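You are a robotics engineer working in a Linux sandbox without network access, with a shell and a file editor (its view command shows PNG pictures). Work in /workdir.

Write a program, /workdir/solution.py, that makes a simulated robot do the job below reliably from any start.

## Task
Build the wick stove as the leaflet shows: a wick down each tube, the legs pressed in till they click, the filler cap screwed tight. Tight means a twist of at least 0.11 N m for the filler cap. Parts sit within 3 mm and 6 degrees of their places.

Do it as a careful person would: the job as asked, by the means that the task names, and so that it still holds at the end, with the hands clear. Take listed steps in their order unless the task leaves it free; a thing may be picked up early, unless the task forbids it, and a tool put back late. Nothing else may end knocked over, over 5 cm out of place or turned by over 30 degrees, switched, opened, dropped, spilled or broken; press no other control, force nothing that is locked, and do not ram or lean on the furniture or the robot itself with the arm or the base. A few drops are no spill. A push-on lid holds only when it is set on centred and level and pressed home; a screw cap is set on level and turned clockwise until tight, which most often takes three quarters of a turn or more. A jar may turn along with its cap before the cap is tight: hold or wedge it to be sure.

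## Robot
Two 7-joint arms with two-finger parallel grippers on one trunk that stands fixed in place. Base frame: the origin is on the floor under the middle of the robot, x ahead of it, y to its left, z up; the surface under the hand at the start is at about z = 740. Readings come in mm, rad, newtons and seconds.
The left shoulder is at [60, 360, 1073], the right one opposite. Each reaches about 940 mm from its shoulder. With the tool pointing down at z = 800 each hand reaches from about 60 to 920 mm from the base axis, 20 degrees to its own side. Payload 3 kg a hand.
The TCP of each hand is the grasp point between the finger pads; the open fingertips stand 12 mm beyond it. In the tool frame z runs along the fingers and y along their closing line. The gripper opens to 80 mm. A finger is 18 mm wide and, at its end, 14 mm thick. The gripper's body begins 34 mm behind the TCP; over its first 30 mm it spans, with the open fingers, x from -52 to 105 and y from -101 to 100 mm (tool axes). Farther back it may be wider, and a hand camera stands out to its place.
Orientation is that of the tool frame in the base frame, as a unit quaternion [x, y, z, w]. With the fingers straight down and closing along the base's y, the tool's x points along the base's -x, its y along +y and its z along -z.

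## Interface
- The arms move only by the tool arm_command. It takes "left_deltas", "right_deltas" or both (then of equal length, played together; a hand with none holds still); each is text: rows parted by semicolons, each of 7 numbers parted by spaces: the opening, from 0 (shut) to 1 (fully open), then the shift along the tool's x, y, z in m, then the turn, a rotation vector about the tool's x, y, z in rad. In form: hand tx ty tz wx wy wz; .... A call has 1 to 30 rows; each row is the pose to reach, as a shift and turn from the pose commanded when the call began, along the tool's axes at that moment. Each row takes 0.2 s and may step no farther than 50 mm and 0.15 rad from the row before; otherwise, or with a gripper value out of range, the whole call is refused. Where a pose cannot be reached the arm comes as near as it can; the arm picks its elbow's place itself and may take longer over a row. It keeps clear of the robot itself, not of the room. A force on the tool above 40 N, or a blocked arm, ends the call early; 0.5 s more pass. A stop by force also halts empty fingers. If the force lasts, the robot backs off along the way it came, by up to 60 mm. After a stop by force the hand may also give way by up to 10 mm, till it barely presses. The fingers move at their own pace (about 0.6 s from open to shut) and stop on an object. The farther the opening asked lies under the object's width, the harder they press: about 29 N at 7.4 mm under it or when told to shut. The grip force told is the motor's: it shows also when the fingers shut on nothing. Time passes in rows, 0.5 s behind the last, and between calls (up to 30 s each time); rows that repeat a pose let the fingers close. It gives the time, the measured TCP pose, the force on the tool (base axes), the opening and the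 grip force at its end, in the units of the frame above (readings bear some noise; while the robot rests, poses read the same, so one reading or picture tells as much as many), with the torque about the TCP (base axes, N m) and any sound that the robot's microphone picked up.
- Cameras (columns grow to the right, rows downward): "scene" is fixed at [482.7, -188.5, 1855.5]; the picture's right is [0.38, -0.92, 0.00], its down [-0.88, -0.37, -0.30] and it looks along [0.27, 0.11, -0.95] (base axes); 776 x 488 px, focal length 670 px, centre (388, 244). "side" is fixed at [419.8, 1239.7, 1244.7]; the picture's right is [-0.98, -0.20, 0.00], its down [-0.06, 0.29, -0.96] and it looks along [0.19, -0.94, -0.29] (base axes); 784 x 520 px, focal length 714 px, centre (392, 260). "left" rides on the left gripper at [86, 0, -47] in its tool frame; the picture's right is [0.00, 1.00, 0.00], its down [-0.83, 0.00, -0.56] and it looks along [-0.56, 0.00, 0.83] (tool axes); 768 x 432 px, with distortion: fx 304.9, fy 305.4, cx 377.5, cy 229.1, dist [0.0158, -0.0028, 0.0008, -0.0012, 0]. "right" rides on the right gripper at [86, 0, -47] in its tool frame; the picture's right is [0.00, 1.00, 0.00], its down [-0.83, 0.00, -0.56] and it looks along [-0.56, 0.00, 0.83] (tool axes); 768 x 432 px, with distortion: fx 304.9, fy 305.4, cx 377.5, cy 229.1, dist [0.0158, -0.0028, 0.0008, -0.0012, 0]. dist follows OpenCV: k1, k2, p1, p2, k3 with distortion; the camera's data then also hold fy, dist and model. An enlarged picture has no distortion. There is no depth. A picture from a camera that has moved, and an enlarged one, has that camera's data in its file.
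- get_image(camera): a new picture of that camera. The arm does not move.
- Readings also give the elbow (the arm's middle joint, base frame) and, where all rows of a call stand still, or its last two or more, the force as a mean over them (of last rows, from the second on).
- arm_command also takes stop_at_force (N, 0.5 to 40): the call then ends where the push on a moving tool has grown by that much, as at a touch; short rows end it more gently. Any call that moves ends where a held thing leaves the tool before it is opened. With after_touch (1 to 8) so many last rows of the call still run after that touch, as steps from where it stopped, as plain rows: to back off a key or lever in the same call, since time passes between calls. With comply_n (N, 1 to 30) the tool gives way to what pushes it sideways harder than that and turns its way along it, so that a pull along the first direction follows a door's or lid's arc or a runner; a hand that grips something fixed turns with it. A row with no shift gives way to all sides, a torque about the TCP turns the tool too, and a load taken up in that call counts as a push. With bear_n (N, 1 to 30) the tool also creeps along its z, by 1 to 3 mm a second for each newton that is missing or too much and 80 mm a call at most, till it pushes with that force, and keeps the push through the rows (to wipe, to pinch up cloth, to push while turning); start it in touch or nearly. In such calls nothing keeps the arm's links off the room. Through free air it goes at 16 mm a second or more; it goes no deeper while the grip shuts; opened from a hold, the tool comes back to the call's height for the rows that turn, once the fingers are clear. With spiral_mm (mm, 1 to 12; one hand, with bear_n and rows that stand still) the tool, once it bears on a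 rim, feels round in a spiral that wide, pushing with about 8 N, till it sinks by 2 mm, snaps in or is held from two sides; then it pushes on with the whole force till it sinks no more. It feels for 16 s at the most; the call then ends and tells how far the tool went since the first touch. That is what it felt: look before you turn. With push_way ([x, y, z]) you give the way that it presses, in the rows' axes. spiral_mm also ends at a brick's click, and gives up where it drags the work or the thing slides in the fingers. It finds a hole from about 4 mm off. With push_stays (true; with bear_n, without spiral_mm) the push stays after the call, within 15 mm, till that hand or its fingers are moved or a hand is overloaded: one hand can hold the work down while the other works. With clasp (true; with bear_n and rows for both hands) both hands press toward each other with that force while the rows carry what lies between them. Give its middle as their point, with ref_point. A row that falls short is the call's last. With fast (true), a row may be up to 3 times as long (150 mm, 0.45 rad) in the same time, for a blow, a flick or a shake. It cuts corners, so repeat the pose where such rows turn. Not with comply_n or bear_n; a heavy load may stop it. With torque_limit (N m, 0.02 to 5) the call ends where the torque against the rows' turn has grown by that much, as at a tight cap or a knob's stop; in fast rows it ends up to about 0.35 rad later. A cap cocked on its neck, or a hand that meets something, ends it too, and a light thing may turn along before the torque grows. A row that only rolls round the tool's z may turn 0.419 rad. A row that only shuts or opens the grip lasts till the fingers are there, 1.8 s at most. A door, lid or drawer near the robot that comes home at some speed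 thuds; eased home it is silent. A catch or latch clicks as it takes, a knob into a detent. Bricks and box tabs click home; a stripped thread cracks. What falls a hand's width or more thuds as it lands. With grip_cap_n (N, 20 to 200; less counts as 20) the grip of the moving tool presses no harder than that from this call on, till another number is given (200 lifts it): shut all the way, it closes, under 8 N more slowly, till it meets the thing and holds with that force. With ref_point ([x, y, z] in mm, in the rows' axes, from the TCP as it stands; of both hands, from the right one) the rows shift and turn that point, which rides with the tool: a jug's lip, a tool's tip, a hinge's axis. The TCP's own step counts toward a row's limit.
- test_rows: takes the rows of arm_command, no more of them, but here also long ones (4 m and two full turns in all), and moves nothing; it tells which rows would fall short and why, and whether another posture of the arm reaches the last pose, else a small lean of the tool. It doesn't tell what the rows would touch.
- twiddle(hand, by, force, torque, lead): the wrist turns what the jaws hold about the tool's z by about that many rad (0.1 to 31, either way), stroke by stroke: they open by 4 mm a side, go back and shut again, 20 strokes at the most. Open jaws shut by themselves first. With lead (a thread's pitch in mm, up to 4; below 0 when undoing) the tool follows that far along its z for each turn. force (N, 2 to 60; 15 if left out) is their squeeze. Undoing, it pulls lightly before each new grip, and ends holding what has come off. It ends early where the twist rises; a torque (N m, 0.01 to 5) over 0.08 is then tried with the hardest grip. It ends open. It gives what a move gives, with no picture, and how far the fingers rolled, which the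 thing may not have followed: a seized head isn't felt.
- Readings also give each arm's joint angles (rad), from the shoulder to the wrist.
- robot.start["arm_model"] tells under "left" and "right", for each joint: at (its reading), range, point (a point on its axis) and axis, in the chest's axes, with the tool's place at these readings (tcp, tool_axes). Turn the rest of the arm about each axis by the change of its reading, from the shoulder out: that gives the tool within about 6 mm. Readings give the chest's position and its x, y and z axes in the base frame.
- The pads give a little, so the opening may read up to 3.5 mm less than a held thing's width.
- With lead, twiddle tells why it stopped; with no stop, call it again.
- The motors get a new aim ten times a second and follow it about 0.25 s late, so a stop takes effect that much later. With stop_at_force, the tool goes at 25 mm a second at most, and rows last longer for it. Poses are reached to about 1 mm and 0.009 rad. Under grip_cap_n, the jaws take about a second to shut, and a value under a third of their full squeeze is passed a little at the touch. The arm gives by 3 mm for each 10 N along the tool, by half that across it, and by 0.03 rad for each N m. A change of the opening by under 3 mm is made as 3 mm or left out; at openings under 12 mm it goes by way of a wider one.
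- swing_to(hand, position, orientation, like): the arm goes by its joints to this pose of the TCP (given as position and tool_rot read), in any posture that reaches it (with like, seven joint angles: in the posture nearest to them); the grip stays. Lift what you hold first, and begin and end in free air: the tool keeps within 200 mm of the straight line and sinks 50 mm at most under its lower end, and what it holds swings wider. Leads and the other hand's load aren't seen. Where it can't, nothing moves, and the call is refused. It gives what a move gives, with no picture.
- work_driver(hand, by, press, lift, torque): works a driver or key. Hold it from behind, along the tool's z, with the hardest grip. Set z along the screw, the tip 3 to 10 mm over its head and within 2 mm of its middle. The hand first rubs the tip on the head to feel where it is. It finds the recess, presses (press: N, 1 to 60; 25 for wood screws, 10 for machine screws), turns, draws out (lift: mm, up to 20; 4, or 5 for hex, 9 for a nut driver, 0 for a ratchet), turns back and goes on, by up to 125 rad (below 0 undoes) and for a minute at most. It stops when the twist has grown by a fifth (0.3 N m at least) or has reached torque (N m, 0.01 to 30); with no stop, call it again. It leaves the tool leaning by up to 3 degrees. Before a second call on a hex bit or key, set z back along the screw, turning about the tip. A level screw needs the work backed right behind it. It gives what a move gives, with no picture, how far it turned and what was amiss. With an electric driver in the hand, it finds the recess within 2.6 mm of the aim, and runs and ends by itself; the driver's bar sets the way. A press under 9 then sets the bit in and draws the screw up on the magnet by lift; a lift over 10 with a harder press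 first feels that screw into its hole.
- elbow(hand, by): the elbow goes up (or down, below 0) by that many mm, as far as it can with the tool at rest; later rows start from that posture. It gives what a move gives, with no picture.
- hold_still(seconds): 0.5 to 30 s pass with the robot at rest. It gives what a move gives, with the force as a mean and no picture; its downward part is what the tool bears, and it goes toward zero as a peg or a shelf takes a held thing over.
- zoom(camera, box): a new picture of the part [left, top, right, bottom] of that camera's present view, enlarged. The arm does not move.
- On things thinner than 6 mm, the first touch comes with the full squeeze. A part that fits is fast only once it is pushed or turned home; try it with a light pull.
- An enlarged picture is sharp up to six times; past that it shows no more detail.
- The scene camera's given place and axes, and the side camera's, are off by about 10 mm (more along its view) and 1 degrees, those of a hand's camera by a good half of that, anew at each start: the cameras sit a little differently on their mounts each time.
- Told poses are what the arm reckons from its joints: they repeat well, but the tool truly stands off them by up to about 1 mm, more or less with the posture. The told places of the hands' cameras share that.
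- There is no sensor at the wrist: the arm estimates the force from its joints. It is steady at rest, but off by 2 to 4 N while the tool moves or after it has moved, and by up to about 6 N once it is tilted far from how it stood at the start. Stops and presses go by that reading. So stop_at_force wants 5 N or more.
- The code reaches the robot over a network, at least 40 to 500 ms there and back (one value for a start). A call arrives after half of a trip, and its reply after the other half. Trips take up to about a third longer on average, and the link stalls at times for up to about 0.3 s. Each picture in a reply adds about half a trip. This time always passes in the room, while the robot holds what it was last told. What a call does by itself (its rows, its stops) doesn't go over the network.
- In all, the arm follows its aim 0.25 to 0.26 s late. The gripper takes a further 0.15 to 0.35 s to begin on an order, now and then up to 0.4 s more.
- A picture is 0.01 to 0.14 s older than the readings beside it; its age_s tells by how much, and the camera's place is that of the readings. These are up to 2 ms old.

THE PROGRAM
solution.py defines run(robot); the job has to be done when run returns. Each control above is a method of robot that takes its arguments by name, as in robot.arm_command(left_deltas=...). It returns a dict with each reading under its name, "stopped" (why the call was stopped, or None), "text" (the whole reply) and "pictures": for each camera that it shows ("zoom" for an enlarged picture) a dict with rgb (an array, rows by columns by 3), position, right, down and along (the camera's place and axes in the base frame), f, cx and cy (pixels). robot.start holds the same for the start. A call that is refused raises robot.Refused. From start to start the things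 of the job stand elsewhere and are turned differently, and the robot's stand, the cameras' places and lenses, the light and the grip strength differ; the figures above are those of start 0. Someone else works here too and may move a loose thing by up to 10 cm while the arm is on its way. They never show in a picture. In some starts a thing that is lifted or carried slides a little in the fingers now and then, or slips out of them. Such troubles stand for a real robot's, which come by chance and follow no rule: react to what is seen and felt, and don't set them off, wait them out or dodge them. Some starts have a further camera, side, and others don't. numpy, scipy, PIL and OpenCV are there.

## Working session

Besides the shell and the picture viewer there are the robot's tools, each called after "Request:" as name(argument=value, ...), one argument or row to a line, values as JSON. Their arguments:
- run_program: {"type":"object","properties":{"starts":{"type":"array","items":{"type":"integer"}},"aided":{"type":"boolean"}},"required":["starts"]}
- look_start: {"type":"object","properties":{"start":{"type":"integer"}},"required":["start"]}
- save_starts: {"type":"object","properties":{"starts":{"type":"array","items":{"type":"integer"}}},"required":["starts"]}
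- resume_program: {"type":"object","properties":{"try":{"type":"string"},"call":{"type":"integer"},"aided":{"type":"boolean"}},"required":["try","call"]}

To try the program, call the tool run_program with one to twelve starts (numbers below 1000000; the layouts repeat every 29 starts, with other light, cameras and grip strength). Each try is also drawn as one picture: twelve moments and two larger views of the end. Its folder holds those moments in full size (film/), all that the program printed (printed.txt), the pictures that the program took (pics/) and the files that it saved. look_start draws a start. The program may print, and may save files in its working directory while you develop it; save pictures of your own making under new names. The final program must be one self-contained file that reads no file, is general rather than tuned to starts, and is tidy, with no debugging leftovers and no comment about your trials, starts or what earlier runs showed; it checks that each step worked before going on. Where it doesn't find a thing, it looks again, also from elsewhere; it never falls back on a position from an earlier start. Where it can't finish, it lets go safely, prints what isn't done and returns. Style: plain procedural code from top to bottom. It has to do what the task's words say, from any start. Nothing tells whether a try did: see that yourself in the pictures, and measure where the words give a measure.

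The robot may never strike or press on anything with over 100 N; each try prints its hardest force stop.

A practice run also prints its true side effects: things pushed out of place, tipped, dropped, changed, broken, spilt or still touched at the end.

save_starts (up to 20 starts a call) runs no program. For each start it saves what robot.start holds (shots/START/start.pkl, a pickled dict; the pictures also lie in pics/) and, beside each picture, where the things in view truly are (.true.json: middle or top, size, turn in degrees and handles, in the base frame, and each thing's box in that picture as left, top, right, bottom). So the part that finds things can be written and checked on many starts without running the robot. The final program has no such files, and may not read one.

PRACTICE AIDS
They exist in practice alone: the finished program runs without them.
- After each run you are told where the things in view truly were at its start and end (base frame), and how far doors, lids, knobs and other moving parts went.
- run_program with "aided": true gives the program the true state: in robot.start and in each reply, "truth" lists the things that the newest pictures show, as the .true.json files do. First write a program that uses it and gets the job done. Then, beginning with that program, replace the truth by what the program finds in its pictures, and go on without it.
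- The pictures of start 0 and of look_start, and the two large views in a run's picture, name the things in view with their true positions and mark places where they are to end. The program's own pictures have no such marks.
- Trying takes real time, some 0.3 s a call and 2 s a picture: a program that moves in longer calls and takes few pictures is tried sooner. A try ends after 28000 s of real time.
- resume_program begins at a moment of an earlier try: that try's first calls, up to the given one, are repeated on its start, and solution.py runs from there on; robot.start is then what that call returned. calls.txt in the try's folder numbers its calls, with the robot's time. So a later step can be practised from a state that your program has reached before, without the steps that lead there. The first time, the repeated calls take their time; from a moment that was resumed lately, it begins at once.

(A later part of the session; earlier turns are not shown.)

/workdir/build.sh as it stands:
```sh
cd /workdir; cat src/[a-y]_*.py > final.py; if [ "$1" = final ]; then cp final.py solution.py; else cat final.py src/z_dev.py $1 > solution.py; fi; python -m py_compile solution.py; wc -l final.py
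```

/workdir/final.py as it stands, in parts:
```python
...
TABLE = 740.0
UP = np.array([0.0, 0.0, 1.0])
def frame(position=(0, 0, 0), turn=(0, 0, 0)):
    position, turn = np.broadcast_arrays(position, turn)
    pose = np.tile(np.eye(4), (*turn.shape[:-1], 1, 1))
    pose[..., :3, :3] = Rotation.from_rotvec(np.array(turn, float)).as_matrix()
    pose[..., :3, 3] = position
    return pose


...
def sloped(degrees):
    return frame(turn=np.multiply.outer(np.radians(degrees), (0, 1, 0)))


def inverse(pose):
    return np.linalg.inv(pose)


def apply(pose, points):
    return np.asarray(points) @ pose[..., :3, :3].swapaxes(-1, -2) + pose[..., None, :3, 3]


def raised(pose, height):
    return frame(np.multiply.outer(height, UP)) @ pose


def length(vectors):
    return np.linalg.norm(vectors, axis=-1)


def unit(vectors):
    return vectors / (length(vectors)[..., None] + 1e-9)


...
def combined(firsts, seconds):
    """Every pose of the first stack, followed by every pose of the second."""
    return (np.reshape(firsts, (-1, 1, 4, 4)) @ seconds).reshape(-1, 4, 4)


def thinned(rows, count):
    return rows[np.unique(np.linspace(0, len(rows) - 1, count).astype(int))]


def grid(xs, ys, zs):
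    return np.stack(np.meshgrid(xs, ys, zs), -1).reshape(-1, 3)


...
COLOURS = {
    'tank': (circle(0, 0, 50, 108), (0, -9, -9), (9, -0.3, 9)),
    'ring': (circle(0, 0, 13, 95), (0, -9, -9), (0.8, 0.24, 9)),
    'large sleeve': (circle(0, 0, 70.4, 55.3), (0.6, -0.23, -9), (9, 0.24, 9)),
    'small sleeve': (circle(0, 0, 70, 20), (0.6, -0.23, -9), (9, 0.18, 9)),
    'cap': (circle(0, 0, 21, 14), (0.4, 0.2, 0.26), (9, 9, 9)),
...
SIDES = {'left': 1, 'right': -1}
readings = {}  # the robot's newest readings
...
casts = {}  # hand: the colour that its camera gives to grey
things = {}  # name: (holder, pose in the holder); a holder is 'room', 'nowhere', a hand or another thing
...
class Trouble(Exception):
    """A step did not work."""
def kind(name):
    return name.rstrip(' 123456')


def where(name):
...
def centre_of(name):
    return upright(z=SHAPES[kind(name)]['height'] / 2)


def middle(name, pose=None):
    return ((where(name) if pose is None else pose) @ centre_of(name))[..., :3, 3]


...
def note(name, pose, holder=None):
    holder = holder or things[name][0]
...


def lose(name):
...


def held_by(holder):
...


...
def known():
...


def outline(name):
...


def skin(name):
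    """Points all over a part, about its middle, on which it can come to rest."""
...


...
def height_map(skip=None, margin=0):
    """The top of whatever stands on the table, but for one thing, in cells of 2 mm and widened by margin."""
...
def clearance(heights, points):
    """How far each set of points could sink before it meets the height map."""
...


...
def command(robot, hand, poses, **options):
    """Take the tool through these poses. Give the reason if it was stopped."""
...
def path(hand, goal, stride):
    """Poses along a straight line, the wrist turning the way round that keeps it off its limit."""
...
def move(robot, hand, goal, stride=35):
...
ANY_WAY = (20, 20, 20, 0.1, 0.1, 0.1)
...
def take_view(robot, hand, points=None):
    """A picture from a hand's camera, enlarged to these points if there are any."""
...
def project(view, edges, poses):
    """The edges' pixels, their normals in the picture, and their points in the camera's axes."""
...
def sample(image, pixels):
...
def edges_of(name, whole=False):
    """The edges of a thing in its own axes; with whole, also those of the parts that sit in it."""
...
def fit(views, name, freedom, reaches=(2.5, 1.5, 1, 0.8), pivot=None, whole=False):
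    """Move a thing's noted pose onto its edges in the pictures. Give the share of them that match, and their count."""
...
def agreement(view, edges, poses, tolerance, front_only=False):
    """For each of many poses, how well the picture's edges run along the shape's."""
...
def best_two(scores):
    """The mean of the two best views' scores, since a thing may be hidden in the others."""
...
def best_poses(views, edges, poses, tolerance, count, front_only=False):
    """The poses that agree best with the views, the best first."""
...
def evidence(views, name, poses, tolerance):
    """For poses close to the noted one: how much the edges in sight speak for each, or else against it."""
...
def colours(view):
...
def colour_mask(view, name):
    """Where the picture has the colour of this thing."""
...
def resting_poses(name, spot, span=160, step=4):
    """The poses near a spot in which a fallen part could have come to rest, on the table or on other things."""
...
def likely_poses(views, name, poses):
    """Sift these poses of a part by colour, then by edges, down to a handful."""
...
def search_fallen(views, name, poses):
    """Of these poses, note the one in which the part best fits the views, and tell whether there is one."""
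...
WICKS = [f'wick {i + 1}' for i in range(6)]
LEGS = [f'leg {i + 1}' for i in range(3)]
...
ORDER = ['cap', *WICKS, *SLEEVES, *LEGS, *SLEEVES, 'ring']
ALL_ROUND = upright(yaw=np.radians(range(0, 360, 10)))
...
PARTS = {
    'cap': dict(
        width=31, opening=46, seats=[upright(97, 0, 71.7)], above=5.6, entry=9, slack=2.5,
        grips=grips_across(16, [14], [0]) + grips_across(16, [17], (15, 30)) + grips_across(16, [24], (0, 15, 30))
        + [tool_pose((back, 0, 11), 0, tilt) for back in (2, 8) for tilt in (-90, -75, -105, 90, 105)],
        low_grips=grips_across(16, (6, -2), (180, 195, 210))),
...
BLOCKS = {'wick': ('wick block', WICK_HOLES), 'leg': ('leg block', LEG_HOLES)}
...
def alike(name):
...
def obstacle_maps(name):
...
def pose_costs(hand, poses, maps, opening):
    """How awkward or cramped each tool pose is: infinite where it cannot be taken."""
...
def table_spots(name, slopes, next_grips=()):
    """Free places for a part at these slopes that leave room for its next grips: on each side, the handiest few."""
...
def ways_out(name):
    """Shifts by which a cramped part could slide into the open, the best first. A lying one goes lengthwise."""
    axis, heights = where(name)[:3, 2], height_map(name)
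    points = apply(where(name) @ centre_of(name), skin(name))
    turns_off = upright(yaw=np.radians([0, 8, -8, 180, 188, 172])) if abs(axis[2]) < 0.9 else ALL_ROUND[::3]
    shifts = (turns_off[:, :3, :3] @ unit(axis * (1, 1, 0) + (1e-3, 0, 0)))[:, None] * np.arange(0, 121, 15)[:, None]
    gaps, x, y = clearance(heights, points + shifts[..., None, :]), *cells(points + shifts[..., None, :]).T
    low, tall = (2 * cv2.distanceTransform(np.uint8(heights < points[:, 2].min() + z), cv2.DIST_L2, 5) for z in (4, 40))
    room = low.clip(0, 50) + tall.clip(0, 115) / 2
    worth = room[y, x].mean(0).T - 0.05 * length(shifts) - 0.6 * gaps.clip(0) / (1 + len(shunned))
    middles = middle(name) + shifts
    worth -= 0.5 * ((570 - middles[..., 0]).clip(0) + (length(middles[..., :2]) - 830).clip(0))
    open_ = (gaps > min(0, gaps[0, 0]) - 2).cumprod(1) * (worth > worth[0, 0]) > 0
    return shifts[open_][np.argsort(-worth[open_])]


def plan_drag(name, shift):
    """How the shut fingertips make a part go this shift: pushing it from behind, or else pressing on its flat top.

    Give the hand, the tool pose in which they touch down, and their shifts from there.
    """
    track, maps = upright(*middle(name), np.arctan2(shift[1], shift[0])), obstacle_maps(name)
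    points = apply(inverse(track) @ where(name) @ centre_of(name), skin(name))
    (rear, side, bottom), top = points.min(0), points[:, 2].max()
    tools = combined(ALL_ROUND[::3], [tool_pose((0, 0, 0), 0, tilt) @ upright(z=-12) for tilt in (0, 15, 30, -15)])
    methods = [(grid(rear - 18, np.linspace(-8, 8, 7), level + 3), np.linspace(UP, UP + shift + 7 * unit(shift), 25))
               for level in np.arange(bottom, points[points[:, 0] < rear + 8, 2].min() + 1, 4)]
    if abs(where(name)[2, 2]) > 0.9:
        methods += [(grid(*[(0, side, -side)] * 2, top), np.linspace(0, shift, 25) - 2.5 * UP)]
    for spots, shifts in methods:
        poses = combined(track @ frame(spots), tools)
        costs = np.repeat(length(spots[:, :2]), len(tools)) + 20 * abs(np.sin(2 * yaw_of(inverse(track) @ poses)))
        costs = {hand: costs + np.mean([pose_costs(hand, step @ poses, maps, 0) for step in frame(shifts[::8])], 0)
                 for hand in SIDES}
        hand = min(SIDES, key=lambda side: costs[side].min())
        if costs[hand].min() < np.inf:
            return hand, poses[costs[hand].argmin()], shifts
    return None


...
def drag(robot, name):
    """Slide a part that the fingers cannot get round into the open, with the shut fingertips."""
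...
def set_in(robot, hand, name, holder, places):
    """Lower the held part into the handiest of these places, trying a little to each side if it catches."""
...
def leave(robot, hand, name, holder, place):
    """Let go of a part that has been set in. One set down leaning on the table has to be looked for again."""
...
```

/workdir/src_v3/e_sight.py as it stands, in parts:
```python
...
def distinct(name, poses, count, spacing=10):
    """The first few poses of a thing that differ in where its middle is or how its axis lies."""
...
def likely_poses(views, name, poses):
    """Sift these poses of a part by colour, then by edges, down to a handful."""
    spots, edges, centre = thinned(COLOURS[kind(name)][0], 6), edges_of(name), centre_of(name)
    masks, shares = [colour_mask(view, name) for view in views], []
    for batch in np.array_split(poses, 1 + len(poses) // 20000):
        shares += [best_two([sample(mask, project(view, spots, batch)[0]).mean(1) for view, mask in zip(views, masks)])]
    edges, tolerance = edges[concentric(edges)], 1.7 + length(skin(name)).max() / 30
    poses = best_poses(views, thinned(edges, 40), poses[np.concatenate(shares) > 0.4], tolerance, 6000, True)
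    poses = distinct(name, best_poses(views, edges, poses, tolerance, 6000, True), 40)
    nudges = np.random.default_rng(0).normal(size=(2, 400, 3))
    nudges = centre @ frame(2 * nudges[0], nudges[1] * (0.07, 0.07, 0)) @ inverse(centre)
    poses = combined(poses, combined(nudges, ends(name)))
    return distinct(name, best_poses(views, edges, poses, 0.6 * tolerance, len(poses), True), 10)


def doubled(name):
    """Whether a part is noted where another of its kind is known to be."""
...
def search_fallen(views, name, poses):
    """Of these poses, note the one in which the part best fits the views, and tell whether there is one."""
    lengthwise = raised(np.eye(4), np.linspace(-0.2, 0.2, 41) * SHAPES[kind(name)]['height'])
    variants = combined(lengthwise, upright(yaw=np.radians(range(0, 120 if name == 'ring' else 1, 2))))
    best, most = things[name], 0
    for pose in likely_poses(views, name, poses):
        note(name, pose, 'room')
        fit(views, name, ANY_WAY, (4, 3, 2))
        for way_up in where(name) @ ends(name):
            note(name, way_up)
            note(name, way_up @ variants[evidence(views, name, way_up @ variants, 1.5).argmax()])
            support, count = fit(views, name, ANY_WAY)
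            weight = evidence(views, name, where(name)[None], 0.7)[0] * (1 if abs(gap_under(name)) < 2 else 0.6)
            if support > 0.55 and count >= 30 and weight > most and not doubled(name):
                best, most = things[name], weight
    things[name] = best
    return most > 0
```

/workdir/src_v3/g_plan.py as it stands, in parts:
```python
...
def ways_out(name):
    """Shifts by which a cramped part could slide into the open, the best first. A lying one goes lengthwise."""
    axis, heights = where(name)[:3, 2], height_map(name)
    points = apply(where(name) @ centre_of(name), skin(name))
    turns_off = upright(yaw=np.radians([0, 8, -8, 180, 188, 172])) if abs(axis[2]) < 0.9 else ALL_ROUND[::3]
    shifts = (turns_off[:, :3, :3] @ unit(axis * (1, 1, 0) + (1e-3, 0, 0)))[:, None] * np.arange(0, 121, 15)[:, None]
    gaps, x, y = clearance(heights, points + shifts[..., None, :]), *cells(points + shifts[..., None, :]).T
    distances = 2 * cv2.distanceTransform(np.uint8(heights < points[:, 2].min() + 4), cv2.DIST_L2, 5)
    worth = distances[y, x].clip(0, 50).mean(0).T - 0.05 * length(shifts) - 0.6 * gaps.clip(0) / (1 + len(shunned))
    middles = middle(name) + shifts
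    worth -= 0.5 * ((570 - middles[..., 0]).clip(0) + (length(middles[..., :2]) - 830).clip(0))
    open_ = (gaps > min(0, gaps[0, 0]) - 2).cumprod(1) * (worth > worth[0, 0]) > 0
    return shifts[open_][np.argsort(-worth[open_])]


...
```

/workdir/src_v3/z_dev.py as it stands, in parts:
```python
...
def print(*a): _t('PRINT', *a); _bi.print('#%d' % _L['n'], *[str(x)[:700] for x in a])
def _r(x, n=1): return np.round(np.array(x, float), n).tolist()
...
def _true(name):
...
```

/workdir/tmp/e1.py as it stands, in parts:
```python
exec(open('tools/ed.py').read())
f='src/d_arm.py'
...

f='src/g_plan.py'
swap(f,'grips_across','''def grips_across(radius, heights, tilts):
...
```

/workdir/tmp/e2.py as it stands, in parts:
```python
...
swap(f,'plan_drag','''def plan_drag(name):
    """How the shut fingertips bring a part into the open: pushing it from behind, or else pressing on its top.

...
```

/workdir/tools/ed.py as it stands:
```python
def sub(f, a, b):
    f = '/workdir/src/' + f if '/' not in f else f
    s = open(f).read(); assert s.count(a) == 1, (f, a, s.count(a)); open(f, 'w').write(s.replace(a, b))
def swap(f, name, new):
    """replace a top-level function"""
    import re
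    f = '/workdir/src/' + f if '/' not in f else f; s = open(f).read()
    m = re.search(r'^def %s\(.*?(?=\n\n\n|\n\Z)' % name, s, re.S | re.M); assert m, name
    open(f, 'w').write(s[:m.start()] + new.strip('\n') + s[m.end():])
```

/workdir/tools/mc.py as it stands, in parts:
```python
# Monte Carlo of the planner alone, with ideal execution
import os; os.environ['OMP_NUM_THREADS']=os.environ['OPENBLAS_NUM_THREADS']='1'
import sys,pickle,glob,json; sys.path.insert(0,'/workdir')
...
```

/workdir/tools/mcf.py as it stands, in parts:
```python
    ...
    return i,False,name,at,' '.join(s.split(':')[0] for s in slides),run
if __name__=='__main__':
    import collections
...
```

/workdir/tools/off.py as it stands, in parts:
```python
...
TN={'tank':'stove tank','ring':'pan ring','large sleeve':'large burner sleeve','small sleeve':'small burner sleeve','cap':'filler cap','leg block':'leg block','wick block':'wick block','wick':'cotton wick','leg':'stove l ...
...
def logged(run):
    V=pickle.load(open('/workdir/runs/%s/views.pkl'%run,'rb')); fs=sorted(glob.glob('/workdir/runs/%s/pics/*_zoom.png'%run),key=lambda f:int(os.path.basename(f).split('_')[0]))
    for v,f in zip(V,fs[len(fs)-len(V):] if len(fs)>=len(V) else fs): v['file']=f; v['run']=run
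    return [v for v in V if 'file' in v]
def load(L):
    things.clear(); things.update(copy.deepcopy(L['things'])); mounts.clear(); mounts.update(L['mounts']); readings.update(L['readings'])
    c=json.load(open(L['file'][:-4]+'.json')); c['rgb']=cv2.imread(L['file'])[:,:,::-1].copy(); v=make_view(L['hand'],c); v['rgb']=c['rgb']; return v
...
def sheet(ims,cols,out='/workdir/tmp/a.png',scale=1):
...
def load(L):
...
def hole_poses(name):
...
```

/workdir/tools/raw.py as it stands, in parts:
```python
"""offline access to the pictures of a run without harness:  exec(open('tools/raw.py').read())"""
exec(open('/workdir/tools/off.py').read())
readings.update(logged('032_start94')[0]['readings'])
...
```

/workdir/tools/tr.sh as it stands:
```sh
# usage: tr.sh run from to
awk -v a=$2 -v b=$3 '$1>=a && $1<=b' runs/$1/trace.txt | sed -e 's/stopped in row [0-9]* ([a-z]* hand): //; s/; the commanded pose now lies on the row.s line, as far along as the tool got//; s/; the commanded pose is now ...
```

```bash
cd /workdir && cp src/g_plan.py tmp/g_plan_b.py && cat > tmp/e.py <<'E'
exec(open('tools/ed.py').read())
sub('src/g_plan.py','''    low, tall = (2 * cv2.distanceTransform(np.uint8(heights < points[:, 2].min() + z), cv2.DIST_L2, 5) for z in (4, 40))
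    room = low.clip(0, 50) + tall.clip(0, 115) / 2
    worth = room[y, x].mean(0).T - 0.05 * length(shifts) - 0.6 * gaps.clip(0) / (1 + len(shunned))
''','''    distances = 2 * cv2.distanceTransform(np.uint8(heights < points[:, 2].min() + 4), cv2.DIST_L2, 5)
    worth = distances[y, x].clip(0, 50).mean(0).T - 0.05 * length(shifts) - 0.6 * gaps.clip(0) / (1 + len(shunned))
    tools = where(name) @ combined(alike(name), part['grips'] + part['low_grips'])
    worth -= [[min(60, *(pose_costs(hand, frame(shift) @ tools, maps, part['opening']).min() for hand in SIDES)) / 2
               for shift in row] for row in shifts]
''')
sub('src/g_plan.py','''    axis, heights = where(name)[:3, 2], height_map(name)
''','''    part, axis, heights, maps = PARTS[kind(name)], where(name)[:3, 2], height_map(name), obstacle_maps(name)
''')
sub('src/g_plan.py','''    if abs(where(name)[2, 2]) > 0.9:
        methods += [(grid(*[(0, side, -side)] * 2, top), np.linspace(0, shift, 25) - 2.5 * UP)]
''','''    lengthwise, across = np.outer((rear, side) if abs(where(name)[2, 2]) > 0.9 else (0.8 * rear, 0), (0, 1, -1))
    methods += [(grid(lengthwise, across, top), np.linspace(0, shift, 25) - 2.5 * UP)]
''')
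sub('src/g_plan.py','pressing on its flat top','pressing on its top')
E
python tmp/e.py; bash build.sh; awk 'length>120' final.py; time timeout 570 python tools/mcf.py | cut -c1-170
```

```text
1533 final.py
11 False wick 6 ([737, 115, 744], [-0.4, 0.9, 0.0]) D X X X 032_start117
15 False cap ([606, -336, 756], [-0.8, -0.6, 0.0]) D X X X 032_start118
55 False wick 1 ([713, 136, 744], [-0.6, -0.8, 0.0]) B1 X X X 032_start129
115 False wick 1 ([756, 212, 744], [0.7, -0.7, 0.0]) D X X X 035_start46
168 False wick 6 ([751, 328, 744], [-0.5, 0.9, 0.0]) D X X X 036_start41
175 False wick 3 ([710, 194, 744], [0.3, 1.0, 0.0]) X X X 036_start42
cap 55 of 56 [('r Ht', 26), ('B0 r Ht', 12), ('D r Ht', 9), ('r Ht sweep0.9', 4), ('X r Ht', 3), ('B0 D r Ht', 1)] side>.3: 8
wick 51 of 56 [('Ht', 35), ('D Ht', 10), ('r Ht', 4), ('X D D Ht', 1), ('D r Ht', 1)] side>.3: 0
leg 56 of 56 [('Ht', 29), ('r Ht', 23), ('S10 Ht', 2), ('D Ht', 1), ('D r Ht', 1)] side>.3: 1
small sleeve 16 of 16 [('Ht', 10), ('r Ht', 5), ('D r Ht', 1)] side>.3: 0
real	2m21.285s
user	4m17.738s
sys	0m8.780s
```

```bash
cd /workdir && bash tools/tr.sh 036_start50 200 262 | grep -v "travel" | head -12; cat > tmp/v.py <<'E'
exec(open('tools/off.py').read())
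name='wick 1'
V=[v for v in logged('036_start50') if v['n']>200 and 'views_of' in v['stack']]
views=[load(L) for L in V[:4]]; T=np.array([701,165,763])
R=resting_poses(name,np.r_[middle(name)[:2],TABLE]); H=hole_poses(name); print(len(R),len(H))
for P in (R,np.vstack([R,H])):
    Lk=likely_poses(views,name,P); print(np.c_[middle(name,Lk)-T,Lk[:,:3,2]].round(1))
E
python tmp/v.py
```

```text
200 409.3 PRINT DROP wick 1
201 409.3 free_hands/set_jaws l [707,197,951] F [1,-0,-0] w 11.9 g 0.0 
202 410.9 truly [([701,165,763],130)]
210 420.8 search_fallen wick 1 0.0 lost 10s
218 441.3 search_fallen wick 1 0.0 lost 14s
226 466.6 search_fallen wick 1 0.0 lost 11s
234 486.8 search_fallen wick 1 0.0 lost 11s
242 508.8 search_fallen wick 1 1.0 at [918,424,757] tilt 179 true-est [-202,-148,20] tilt 0 10s
250 528.3 search_fallen wick 1 1.0 at [934,417,736] tilt 2 true-est [-218,-140,41] tilt 0 8s
250 528.3 find_fallen wick 1 at [934,417,736] tilt 2 true-est [-218,-140,41] tilt 0 67s
250 528.3 PRINT no hand gets at the wick 1
250 528.3 PRINT no hand gets at the wick 1
442694 39312
[[   2.6   11.2    7.1   -0.2    0.2    1. ]
 [  -5.8  -13.8  -19.3   -0.3    0.9   -0. ]
 [ -25.7  116.    32.     0.    -0.    -1. ]
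 [   0.2    7.     9.7    0.3    0.    -1. ]
 [   1.2   12.1   13.7   -0.2    0.3    0.9]
 [  12.3  111.9   35.3    0.1   -0.    -1. ]
 [   1.2   14.4   12.7   -0.3    0.1    1. ]
 [  -2.7  -15.5   -4.3    0.1    0.8    0.6]
 [  -1.6  -10.9  -16.6    0.5   -0.9    0.1]
 [ -17.9 -122.8   78.5    0.3    0.     0.9]]
[[   2.6   11.2    7.1   -0.2    0.2    1. ]
 [  -5.8  -13.8  -19.3    0.3   -0.9    0. ]
 [  39.9  -97.8   75.5   -0.3    0.7    0.7]
 [ -16.6 -129.8   51.8   -0.7   -0.2    0.7]
 [  -1.    21.4   28.    -0.3   -0.4    0.9]
 [  12.   113.1   32.4    0.1   -0.    -1. ]
 [   1.2   12.1   13.7   -0.2    0.3    0.9]
 [   1.2   14.4   12.7   -0.3    0.1    1. ]
 [  12.6 -121.6   94.2    0.3    0.2    0.9]
 [  36.9  -99.3   72.7    0.1   -0.7   -0.7]]
```

```bash
cd /workdir && cat > tmp/v.py <<'E'
exec(open('tools/off.py').read())
name='wick 1'
V=[v for v in logged('036_start50') if v['n']>200 and 'views_of' in v['stack']]
views=[load(L) for L in V[:4]]; T=np.array([701,165,763])
R=resting_poses(name,np.r_[middle(name)[:2],TABLE])
P=frame(T)@ALL_ROUND@sloped(50)@inverse(centre_of(name)); edges=edges_of(name)
tp=best_poses(views,edges,P,1.5,1)[0]; print(tp[:3,2])
d=length(middle(name,R)-T)+30*length(np.cross(R[:,:3,2],tp[:3,2])); near=R[np.argsort(d)[:4]]; print(np.sort(d)[:4])
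spots=thinned(COLOURS['wick'][0],6); tol=1.7+length(skin(name)).max()/30
ims=[]
for v in views:
    px=project(v,spots,tp)[0]; print(sample(colours(v)-casts[v['hand']],px[None])[0].T[:2].round(2).tolist(), agreement(v,edges,np.r_[[tp],near],tol,True))
    c=tuple(map(float,px.mean(0))); ims+= [cv2.resize(cv2.getRectSubPix(i,(120,100),c),None,fx=2.5,fy=2.5) for i in (v['rgb'],np.uint8(np.dstack([colour_mask(v,name)]*3)*255))]
sheet(ims,4)
note(name,tp,'room'); print(fit(views,name,ANY_WAY), evidence(views,name,where(name)[None],.7))
lose(name)
Lk=likely_poses(views,name,R); print(best_two([agreement(v,edges,Lk,tol,True) for v in views]))
E
python tmp/v.py
```

```text
[0.13 0.75 0.64]
[7.89 7.89 8.2  8.2 ]
[[0.67, 0.97, 1.11, 1.35, 1.38, 1.46], [0.13, 0.09, 0.08, 0.08, 0.08, 0.09]] [0.47 0.41 0.43 0.44 0.48]
[[0.97, 1.11, 1.38, 1.47, 1.58, 1.48], [0.17, 0.11, 0.08, 0.07, 0.08, 0.09]] [0.52 0.12 0.12 0.25 0.28]
[[0.89, 0.97, 1.18, 1.16, 1.19, 1.24], [0.12, 0.1, 0.07, 0.05, 0.06, 0.07]] [0.57 0.23 0.24 0.21 0.22]
[[0.69, 0.88, 1.14, 1.14, 1.24, 1.24], [0.11, 0.08, 0.08, 0.07, 0.07, 0.09]] [0.22 0.16 0.19 0.17 0.19]
(np.float64(0.7459016393442623), 244) [82.81]
[0.51 0.55 0.61 0.42 0.41 0.41 0.41 0.53 0.39 0.33]
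```

View /workdir/tmp/a.png

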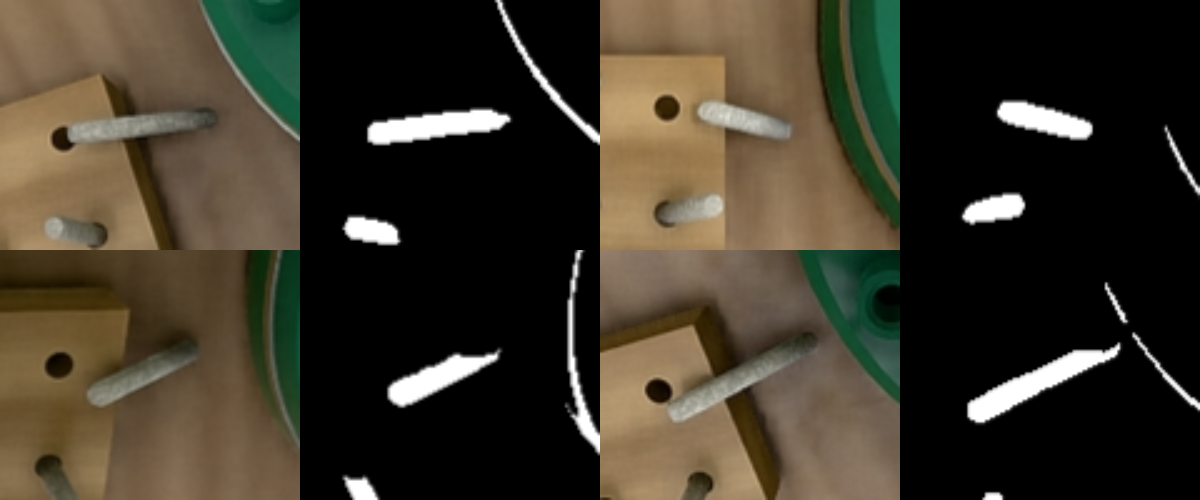

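```bash
cd /workdir && ls tools; cat > tools/regf.py <<'E'
# regression of search_fallen on logged drops.  usage: regf.py [patchfile] [indices]
import os; os.environ['OMP_NUM_THREADS']=os.environ['OPENBLAS_NUM_THREADS']='1'
exec(open('/workdir/tools/off.py').read()); cv2.setNumThreads(1)
import multiprocessing as mp
def cases():
    C=[]; k=0
    for run in sorted(os.path.basename(r) for r in glob.glob('runs/0[23][0-9]_*') if os.path.exists(r+'/views.pkl')):
        V=logged(run)
        for i,L in enumerate(V[:-3]):
            if 'views_of' in L.get('stack',[]) and 'views_of' not in V[i-1]['stack'] and L['truth']:
                things.clear(); things.update(L['things']); readings.update(L['readings'])
                lost=[n for n in held_by('nowhere') if n in ORDER]
                if len(lost)!=1: continue
                name=lost[0]; others=[middle(o) for o in known() if kind(o)==kind(name)]
                T=[t for M in V[i:i+4] for t in M['truth'] if t['name']==TN[kind(name)] and all(length(t['centre']-o)>6 for o in others)]
                if len(T)<2 or length(np.subtract(T[0]['centre'],T[-1]['centre']))>1.5 or abs(T[-1]['centre']-middle(name))[:2].max()>150 or T[-1]['centre'][2]<730: continue
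                if kind(name) in BLOCKS and T[-1]['tilt']<2:
                    k+=1
                    if k%10: continue
                C.append((run,i,name,T[-1]['centre'],T[-1]['tilt']))
    return C
if not os.path.exists('tmp/regf.pkl'): pickle.dump(cases(),open('tmp/regf.pkl','wb'))
C=pickle.load(open('tmp/regf.pkl','rb'))
def one(j):
    run,i,name,c,tilt=C[j]; views=[load(L) for L in logged(run)[i:i+4]]; t=time.time()
    ok=search_fallen(views,name,np.vstack([resting_poses(name,np.r_[middle(name)[:2],TABLE]),hole_poses(name)]))
    return j,run,name,c,tilt,bool(ok),round(float(length(middle(name)-c)),1),round(time.time()-t)
if __name__=='__main__':
    print(len(C),'cases',flush=True)
    with mp.Pool() as P: out=P.map(one,eval(sys.argv[1]) if sys.argv[1:] else range(len(C)),1)
    bad=[o for o in out if not(o[5] and o[6]<9)]
    for o in bad: print(*o)
    print(len(out)-len(bad),'of',len(out),'mean time',np.mean([o[7] for o in out]))
E
python tools/regf.py "[]" 2>&1 | head -1; (python tools/regf.py > tmp/regf0.txt 2>&1 &) ; sleep 560; cat tmp/regf0.txt
```

```text
caps.py
dims.py
drawf.py
ed.py
elb.py
ev.sh
j3.py
jolts.py
mc.py
mcf.py
mkdrop.sh
mkslip.sh
mont.py
odd.py
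off.py
raw.py
tr.sh
vis.py
83 cases
83 cases
```

```bash
cd /workdir && while pgrep -f regf.py >/dev/null; do sleep 3; done; cat tmp/regf0.txt
```

```text
83 cases
40 034_start51 leg 2 [648.0, -203.0, 746.0] 90 False 314.5 14
81 036_start50 wick 1 [701.0, 165.0, 763.0] 130 False 173.8 10
81 of 83 mean time 17.50602409638554
```

```bash
cd /workdir && cp src/e_sight.py tmp/e_sight_b.py && cat > tmp/e.py <<'E'
exec(open('tools/ed.py').read())
swap('src/e_sight.py','best_two','''def pooled(scores):
    """A mean of the views' scores that favours the best, since a thing may be hidden in some."""
    return np.average(np.sort(scores, 0), 0, 1 + np.arange(len(scores)))
''')
s=open('src/e_sight.py').read().replace('best_two(','pooled(')
open('src/e_sight.py','w').write(s)
sub('src/e_sight.py','np.concatenate(shares) > 0.4','np.concatenate(shares) > 0.35')
swap('src/e_sight.py','doubled','''def plausible(name):
    """Whether a part is noted above the table, and not where another of its kind is known to be."""
    poses = np.array([where(other) for other in known() if kind(other) == kind(name)])
    return outline(name)[:, 2].min() > TABLE - 8 and len(distinct(name, poses, len(poses), 25)) == len(poses)
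''')
sub('src/e_sight.py','and not doubled(name)','and plausible(name)')
E
python tmp/e.py; python tools/regf.py "[40,81]"
```

```text
83 cases
2 of 2 mean time 13.0
```

```bash
cd /workdir && python tools/regf.py "range(0,42)"
```

```text
83 cases
42 of 42 mean time 17.976190476190474
```

```bash
cd /workdir && python tools/regf.py "range(42,83)"
```

```text
83 cases
41 of 41 mean time 17.853658536585368
```

```bash
cd /workdir && cat > dev/lay.py <<'E'

# ---- development only: topple parts in the open, then force a drag by the top and a mirrored lay-down
_TODO = {n: ['lay', 'drag', 'mirror'] for n in ('cap', 'wick 1', 'small sleeve', 'leg 1')}
_rise, _plan1, _fit_part, _RNG = rise, plan, fit_part, np.random.default_rng(3)
def rise(robot, hand):
    _rise(robot, hand)
    name = (held_by(hand) + [None])[0]
    if _TODO.get(name, [0])[:1] != ['lay'] or _tb.extract_stack()[-2].name != 'pick': return
    _TODO[name].pop(0)
    now = np.degrees(np.arccos(abs(things[name][1][2, 2])))
    for lean in (35, 32, 28):
        places = combined(table_spots(name, [-(lean + now) if name == 'cap' else -lean]), alike(name))
        try:
            place = set_in(robot, hand, name, 'room', places); break
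        except Trouble: pass
    if name == 'cap':
        move(robot, hand, raised(where(hand), 30)); 
        command(robot, hand, where(hand) @ sloped(np.linspace(0, 25, 6) * np.sign(where(hand)[2, 0])))
    leave(robot, hand, name, 'room', place)
    raise Trouble('TOPPLED ' + name)
def plan(name):
    step = _TODO.get(name, [0])[:1]
    if abs(where(name)[2, 2]) < 0.5 and step == ['drag']:
        return None
    if abs(where(name)[2, 2]) < 0.5 and step == ['mirror'] and name != 'cap':
        _TODO[name].pop(0); part = PARTS[kind(name)]; keep = dict(part)
        part['grips'] = [g for g in keep['grips'] if g[0, 2] > 0.8] or [g for g in keep['grips'] if g[0, 2] < -0.95]
        global destinations
        d0 = destinations; last = list(d0(name))[-1:]; destinations = lambda n: last; part['low_grips'] = []
        try: r = _plan1(name)
        finally: destinations = d0; part.update(keep)
        print('mirror', name, bool(r))
        if r: return r
    return _plan1(name)
_make_room, _arange = make_room, np.arange
def make_room(robot, name):
    if _TODO.get(name, [0])[:1] != ['drag']: return _make_room(robot, name)
    _TODO[name].pop(0)
    global ways_out, plan_drag
    w0, p0 = ways_out, plan_drag
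    a = unit(where(name)[:3, 2] * (1, 1, 0)) * 30; pts = apply(where(name) @ centre_of(name), skin(name))
    ways_out = lambda n: [s for s in (a, -a) if clearance(height_map(n), pts + s) > -2]
    def pd(n, s):
        np.arange = lambda *a, **k: _arange(0) if len(a) == 3 and a[2] == 4 and _tb.extract_stack()[-2].name == 'plan_drag' else _arange(*a, **k)
        try: return p0(n, s)
        finally: np.arange = _arange
    plan_drag = pd; before = middle(name)
    try: drag(robot, name)
    finally: ways_out, plan_drag = w0, p0
    robot.get_image(camera='scene'); take_view(robot, min(SIDES, key=lambda h: length(where(h)[:3, 3] - before)))
    print('dragged', name, _r(before, 0), 'true-est', _true(name)[1])
    lose(name)
def fit_part(robot, name):
    return name in WICKS[1:] + LEGS[1:] + ['ring', 'large sleeve'] or _fit_part(robot, name)
E
bash build.sh dev/lay.py
```

```text
1533 final.py
```

Request:
run_program(
  starts=[31,33,39],
  aided=true,
)

```text
start 31: the program ran to its end; ended at 1287 s after 516 calls; force stops 0; side effects: none; picture: runs/037_start31/film.png
truly, at the start (base frame, mm): stove tank middle [821.0, -12.0, 792.0], turned -98.0 degrees; cotton wick middle [575.0, 209.0, 777.0], turned -93.0 degrees; cotton wick middle [615.0, 207.0, 777.0], turned -93.0 degrees; cotton wick middle [573.0, 169.0, 777.0], turned -93.0 degrees; cotton wick middle [613.0, 167.0, 777.0], turned -93.0 degrees; cotton wick middle [571.0, 129.0, 777.0], turned -93.0 degrees; cotton wick middle [611.0, 127.0, 777.0], turned -93.0 degrees; small burner sleeve middle [700.0, 451.0, 776.0], turned -32.0 degrees; large burner sleeve middle [830.0, 232.0, 775.0], turned -124.0 degrees; pan ring middle [811.0, -387.0, 755.0], turned 147.0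 degrees; filler cap middle [591.0, -392.0, 751.0], turned 2.0 degrees; stove leg middle [618.0, -178.0, 811.0], turned -94.0 degrees; stove leg middle [615.0, -223.0, 811.0], turned -94.0 degrees; stove leg middle [613.0, -268.0, 811.0], turned -94.0 degrees; wick block middle [593.0, 168.0, 753.0], turned -93.0 degrees; leg block middle [615.0, -223.0, 755.0], turned -94.0 degrees
truly, at the end (base frame, mm): stove tank middle [735.0, -45.0, 792.0], turned -117.0 degrees; cotton wick middle [575.0, 209.0, 777.0], turned -93.0 degrees; cotton wick middle [615.0, 207.0, 777.0], turned -93.0 degrees; cotton wick middle [573.0, 169.0, 778.0], turned -94.0 degrees; cotton wick middle [613.0, 167.0, 777.0], turned -93.0 degrees; cotton wick middle [571.0, 129.0, 777.0], turned -93.0 degrees; cotton wick middle [679.0, 133.0, 744.0], turned -109.0 degrees; small burner sleeve middle [700.0, 451.0, 776.0], turned -32.0 degrees; large burner sleeve middle [830.0, 232.0, 775.0], turned -124.0 degrees; pan ring middle [811.0, -387.0, 755.0], turned 147.0 degrees; filler cap middle [648.0, 0.0, 823.0], turned -27.0 degrees; stove leg middle [618.0, -178.0, 811.0], turned -94.0 degrees; stove leg middle [615.0, -223.0, 811.0], turned -94.0 degrees; stove leg middle [613.0, -268.0, 811.0], turned -94.0 degrees; leg block middle [615.0, -223.0, 755.0], turned -94.0 degrees; wick block middle [593.0, 168.0, 753.0], turned -93.0 degrees
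#45 the fingers did not get hold of the tank
#79 TOPPLED cap
#211 TOPPLED wick 1
#235 dragged wick 1 [704.0, 124.0, 744.0] true-est [ 3.59703571 -0.87019196 -0.08459593]
#235 the wick 1 was too cramped to grip
#253 mirror wick 1 False
#262 the fingers did not get hold of the wick 1
#290 the fingers did not get hold of the wick 1
#318 the fingers did not get hold of the wick 1
#346 the fingers did not get hold of the wick 1
#374 the fingers did not get hold of the wick 1
#402 the fingers did not get hold of the wick 1
#430 the fingers did not get hold of the wick 1
#458 the fingers did not get hold of the wick 1
#486 the fingers did not get hold of the wick 1
#514 the fingers did not get hold of the wick 1
#516 Not done: wick 1, wick 2, wick 3, wick 4, wick 5, wick 6, small sleeve, large sleeve, leg 1, leg 2, leg 3, ring
#516 cpu 281 s, 161 views

start 33: the program ran to its end; ended at 181 s after 93 calls; force stops 0; side effects: none; picture: runs/037_start33/film.png
truly, at the start (base frame, mm): stove tank middle [795.0, -43.0, 792.0], turned -18.0 degrees; cotton wick middle [632.0, 245.0, 777.0], turned -63.0 degrees; cotton wick middle [668.0, 264.0, 777.0], turned -63.0 degrees; cotton wick middle [651.0, 210.0, 777.0], turned -63.0 degrees; cotton wick middle [686.0, 228.0, 777.0], turned -63.0 degrees; cotton wick middle [669.0, 174.0, 777.0], turned -63.0 degrees; cotton wick middle [705.0, 193.0, 777.0], turned -63.0 degrees; small burner sleeve middle [771.0, 405.0, 776.0], turned 21.0 degrees; large burner sleeve middle [910.0, 224.0, 775.0], turned -103.0 degrees; pan ring middle [817.0, -448.0, 755.0], turned 3.0 degrees; filler cap middle [576.0, 36.0, 751.0], turned 41.0 degrees; stove leg middle [648.0, -281.0, 811.0], turned -113.0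 degrees; stove leg middle [630.0, -322.0, 811.0], turned -113.0 degrees; stove leg middle [612.0, -364.0, 811.0], turned -113.0 degrees; leg block middle [630.0, -322.0, 755.0], turned -113.0 degrees; wick block middle [668.0, 219.0, 753.0], turned -63.0 degrees
truly, at the end (base frame, mm): stove tank middle [740.0, -32.0, 792.0], turned -11.0 degrees; cotton wick middle [632.0, 245.0, 777.0], turned -63.0 degrees; cotton wick middle [668.0, 264.0, 777.0], turned -63.0 degrees; cotton wick middle [651.0, 210.0, 777.0], turned -63.0 degrees; cotton wick middle [686.0, 228.0, 777.0], turned -63.0 degrees; cotton wick middle [669.0, 174.0, 777.0], turned -63.0 degrees; cotton wick middle [705.0, 193.0, 777.0], turned -63.0 degrees; small burner sleeve middle [771.0, 405.0, 776.0], turned 21.0 degrees; large burner sleeve middle [910.0, 224.0, 775.0], turned -103.0 degrees; pan ring middle [817.0, -448.0, 755.0], turned 3.0 degrees; filler cap middle [563.0, -132.0, 751.0], turned -174.0 degrees; stove leg middle [648.0, -281.0, 811.0], turned -113.0 degrees; stove leg middle [630.0, -322.0, 811.0], turned -113.0 degrees; stove leg middle [612.0, -364.0, 811.0], turned -113.0 degrees; leg block middle [630.0, -322.0, 755.0], turned -113.0 degrees; wick block middle [668.0, 219.0, 753.0], turned -63.0 degrees
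#34 the fingers did not get hold of the tank
#70 TOPPLED cap
#74 the right arm did not get there: out of its reach
#76 the right arm did not get there: out of its reach
#78 the right arm did not get there: out of its reach
#80 the right arm did not get there: out of its reach
#82 the right arm did not get there: out of its reach
#84 the right arm did not get there: out of its reach
#86 the right arm did not get there: out of its reach
#88 the right arm did not get there: out of its reach
#90 the right arm did not get there: out of its reach
#92 the right arm did not get there: out of its reach
#93 the right arm did not get there: out of its reach
#93 Not done: cap, wick 1, wick 2, wick 3, wick 4, wick 5, wick 6, small sleeve, large sleeve, leg 1, leg 2, leg 3, ring
#93 cpu 19 s, 21 views

start 39: the program ran to its end; ended at 1507 s after 677 calls; force stops 0; side effects: none; picture: runs/037_start39/film.png
truly, at the start (base frame, mm): stove tank middle [771.0, 2.0, 792.0], turned -79.0 degrees; cotton wick middle [701.0, 284.0, 777.0], turned -93.0 degrees; cotton wick middle [740.0, 282.0, 777.0], turned -93.0 degrees; cotton wick middle [699.0, 244.0, 777.0], turned -93.0 degrees; cotton wick middle [738.0, 242.0, 777.0], turned -93.0 degrees; cotton wick middle [697.0, 204.0, 777.0], turned -93.0 degrees; cotton wick middle [737.0, 202.0, 777.0], turned -93.0 degrees; small burner sleeve middle [656.0, 371.0, 776.0], turned -80.0 degrees; large burner sleeve middle [917.0, 240.0, 775.0], turned 99.0 degrees; pan ring middle [877.0, -316.0, 755.0], turned 89.0 degrees; filler cap middle [683.0, -252.0, 751.0], turned -81.0 degrees; stove leg middle [604.0, -198.0, 811.0], turned -90.0 degrees; stove leg middle [604.0, -243.0, 811.0], turned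 -90.0 degrees; stove leg middle [604.0, -288.0, 811.0], turned -90.0 degrees; wick block middle [719.0, 243.0, 753.0], turned -93.0 degrees; leg block middle [604.0, -243.0, 755.0], turned -90.0 degrees
truly, at the end (base frame, mm): stove tank middle [724.0, -61.0, 792.0], turned -67.0 degrees; cotton wick middle [701.0, 284.0, 777.0], turned -93.0 degrees; cotton wick middle [740.0, 282.0, 777.0], turned -93.0 degrees; cotton wick middle [699.0, 244.0, 777.0], turned -93.0 degrees; cotton wick middle [738.0, 242.0, 777.0], turned -93.0 degrees; cotton wick middle [697.0, 204.0, 777.0], turned -93.0 degrees; cotton wick middle [749.0, -28.0, 821.0], turned -121.0 degrees; small burner sleeve middle [724.0, -62.0, 871.0], turned 113.0 degrees; large burner sleeve middle [917.0, 240.0, 775.0], turned 99.0 degrees; pan ring middle [877.0, -316.0, 755.0], turned 89.0 degrees; filler cap middle [634.0, -98.0, 822.0], turned -134.0 degrees; stove leg middle [648.0, -3.0, 856.0], turned 89.0 degrees; stove leg middle [604.0, -243.0, 811.0], turned -90.0 degrees; stove leg middle [604.0, -288.0, 811.0], turned -90.0 degrees; leg block middle [604.0, -243.0, 755.0], turned -90.0 degrees; wick block middle [719.0, 243.0, 753.0], turned -93.0 degrees
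#56 TOPPLED cap
#192 TOPPLED wick 1
#219 dragged wick 1 [613.0, 155.0, 744.0] true-est [-6.87824683  4.05680176 -0.02334397]
#219 the wick 1 was too cramped to grip
#238 mirror wick 1 False
#249 the wick 1 slipped out of the left hand
#273 the wick 1 was too cramped to grip
#301 the wick 1 was too cramped to grip
#404 TOPPLED small sleeve
#429 dragged small sleeve [589.0, 148.0, 768.0] true-est [19.65495167 -2.90527194 -0.12412458]
#429 the small sleeve was too cramped to grip
#447 mirror small sleeve True
#533 TOPPLED leg 1
#586 dragged leg 1 [584.0, 122.0, 746.0] true-est [10.3265856  18.60071753 -0.75785676]
#586 the leg 1 was too cramped to grip
#606 mirror leg 1 True
#677 The stove is built.
#677 cpu 373 s, 204 views
```

```bash
cd /workdir && bash tools/tr.sh 037_start31 38 46; bash tools/tr.sh 037_start31 253 262; bash tools/tr.sh 037_start31 280 290 | grep -v settle; echo; bash tools/tr.sh 037_start33 27 35; awk '$1>=66 && $1<=78' runs/037_start33/trace.txt | sed 's/Mz.* q/q/' | cut -c1-170
```

```text
 38 84.5 grasp/travel/move r [819,-12,916] F [0,1,0] w 64.1 g 0.1 
 39 92.6 settle tank [0.92,732] at [821,-12,792] tilt 0 true-est [0,0,0] tilt 0 0s
 40 92.6 settleNB large sleeve [0,80] at [829,231,775] tilt 0 true-est [0,1,-0] tilt 0 0s
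 41 92.6 slide_tank/grasp/move r [821,-12,868] F [0,0,-2] w 64.1 g 0.1 
 42 96.1 slide_tank/grasp/feel r [820,-12,852] F [1,1,-0] w 64.1 g 0.1 
 43 98.2 slide_tank/grasp/set_jaws r [820,-13,857] F [2,-2,5] w 0.0 g 25.9 
 44 100.6 slide_tank/grasp/set_jaws r [820,-13,857] F [2,0,-1] w 63.6 g 0.0 
 45 103.0 slide_tank/grasp/move r [820,-12,867] F [1,1,-2] w 63.6 g 0.1 
 45 104.4 PRINT the fingers did not get hold of the tank
 46 104.4 rise/rise/move r [820,-12,917] F [0,-0,-1] w 63.6 g 0.0 
253 602.1 search_fallen wick 1 1.0 at [679,133,744] tilt 90 true-est [0,0,-0] tilt 90 7s
253 602.1 find_fallen wick 1 at [679,133,744] tilt 90 true-est [0,0,-0] tilt 90 19s
253 602.1 PRINT mirror wick 1 False
253 602.1 plan wick 1 left tilt -90 HANDOVER tank [-1,1] 0.2s
254 602.1 grasp/travel/move l [660,120,925] F [-0,0,0] w 22.1 g 0.1 
255 616.8 travel/move/move l [660,139,914] F [0,-0,0] w 22.1 g 0.0 
256 618.8 settle wick 1 [0.94,63] at [679,133,744] tilt 90 true-est [0,0,-0] tilt 90 0s
257 618.8 settleNB tank [0.78,559] at [734,-45,792] tilt 0 true-est [0,-0,0] tilt 0 0s
257 618.8 settleNB large sleeve [0.95,156] at [829,232,775] tilt 0 true-est [0,-0,-0] tilt 0 0s
257 618.8 settleNB wick block [0.88,294] at [592,168,753] tilt 0 true-est [0,-0,-0] tilt 0 0s
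258 618.8 pick/grasp/move l [659,139,771] F [-1,0,2] w 22.1 g 0.1 
259 623.4 settle wick 1 [0.81,59] at [680,132,744] tilt 90 true-est [-0,0,-0] tilt 90 0s
260 623.4 pick/grasp/feel l [661,138,758] F [-1,0,2] w 22.1 g 0.1 STOP force
261 626.7 pick/grasp/set_jaws l [661,138,758] F [-1,0,2] w 22.1 g 0.1 
262 628.1 pick/grasp/move l [660,138,778] F [-1,-0,0] w 22.1 g 0.1 
262 629.5 PRINT the fingers did not get hold of the wick 1
280 670.6 views_of/travel/move l [666,42,980] F [-1,2,1] w 79.7 g 0.0 
281 674.3 search_fallen wick 1 1.0 at [679,133,744] tilt 90 true-est [0,0,-0] tilt 90 7s
281 674.3 find_fallen wick 1 at [679,133,744] tilt 90 true-est [0,0,-0] tilt 90 19s
281 674.3 plan wick 1 left tilt -90 HANDOVER tank [-1,1] 0.2s
282 674.3 grasp/travel/move l [660,120,926] F [0,1,1] w 22.6 g 0.0 
283 687.4 travel/move/move l [660,140,913] F [0,1,0] w 22.6 g 0.0 
286 689.3 pick/grasp/move l [661,138,771] F [-1,0,1] w 22.6 g 0.2 
288 694.0 pick/grasp/feel l [661,138,758] F [-0,0,1] w 22.6 g 0.1 STOP force
289 697.3 pick/grasp/set_jaws l [661,138,759] F [-0,0,2] w 22.6 g 0.1 
290 698.6 pick/grasp/move l [661,138,778] F [0,1,-0] w 22.6 g 0.1 
290 700.0 PRINT the fingers did not get hold of the wick 1

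 27 66.6 grasp/travel/move r [796,-42,916] F [0,-2,1] w 64.0 g 0.0 
 28 73.5 settle tank [0,700] at [795,-43,792] tilt 0 true-est [-0,0,0] tilt 0 0s
 29 73.5 settleNB cap [0,0] at [576,37,751] tilt 0 true-est [-0,-1,-0] tilt 0 0s
 30 73.5 slide_tank/grasp/move r [795,-42,867] F [-0,-2,0] w 64.0 g 0.0 
 31 76.5 slide_tank/grasp/feel r [795,-43,851] F [-0,-2,0] w 64.0 g 0.0 
 32 78.5 slide_tank/grasp/set_jaws r [795,-43,849] F [-1,-4,-0] w 4.6 g 29.2 
 33 81.0 slide_tank/grasp/set_jaws r [797,-45,854] F [0,-5,2] w 63.5 g 0.2 
 34 82.8 slide_tank/grasp/move r [796,-43,868] F [0,-2,0] w 64.0 g 0.0 
 34 84.1 PRINT the fingers did not get hold of the tank
 35 84.1 rise/rise/move r [795,-43,915] F [0,-1,-1] w 64.0 g 0.0 
 66  149.4 rise/set_in/feel r [592.8, -122.7, 768.6] F [-0.7, -4.3, 0.8] q [0.0, 0.7, 0.3, 2.0, -2.5, 0.2, -0.9] STOP stopped in row 7 (right hand): the force on the tool
 67  152.0 pick/rise/move r [591.7, -123.1, 798.8] F [-0.5, -5.4, 0.6] q [0.1, 0.6, 0.2, 2.0, -2.4, 0.1, -0.9] 
 68  153.1 pick/rise r [592.3, -121.8, 799.2] F [-0.9, -5.2, 0.2] q [-0.7, 1.0, 1.0, 2.3, -2.9, 0.8, -1.0] 
 69  155.5 leave/let_go/set_jaws r [592.6, -122.6, 799.2] F [-1.0, -5.2, 0.6] q [-0.7, 1.0, 1.0, 2.3, -2.9, 0.7, -1.0] 
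 70  157.0 rise/rise/move r [591.7, -123.4, 954.0] F [-0.3, -6.9, 0.9] q [-0.9, 0.6, 1.3, 2.3, -2.5, 0.5, -1.1] 
 70  159.5 PRINT TOPPLED cap
 71  159.5  truly [([563.0, -132.0, 751.0], 180)]
 72  159.5 views_of/travel/move r [527.1, -250.8, 979.5] F [-0.9, -4.6, 0.1] q [-1.4, -0.0, 1.5, 2.3, -2.7, -0.2, -0.5] 
 74  162.3 travel/park/move r [565.2, -319.3, 1023.1] F [-0.2, -3.5, -0.6] q [-2.2, -0.2, 2.2, 2.0, -2.8, -0.6, -0.1] 
 74  164.8 PRINT the right arm did not get there: out of its reach
 75  164.8  truly [([563.0, -132.0, 751.0], 180)]
 76  164.8 travel/park/move r [566.3, -320.3, 1024.9] F [-0.3, -3.6, -0.8] q [-2.2, -0.2, 2.1, 2.0, -2.9, -0.6, -0.1] 
 76  166.4 PRINT the right arm did not get there: out of its reach
 77  166.4  truly [([563.0, -132.0, 751.0], 180)]
 78  166.4 travel/park/move r [566.3, -321.9, 1026.2] F [-0.6, -3.3, -1.1] q [-2.2, -0.2, 2.1, 2.0, -2.9, -0.6, -0.1] 
 78  168.1 PRINT the right arm did not get there: out of its reach
```

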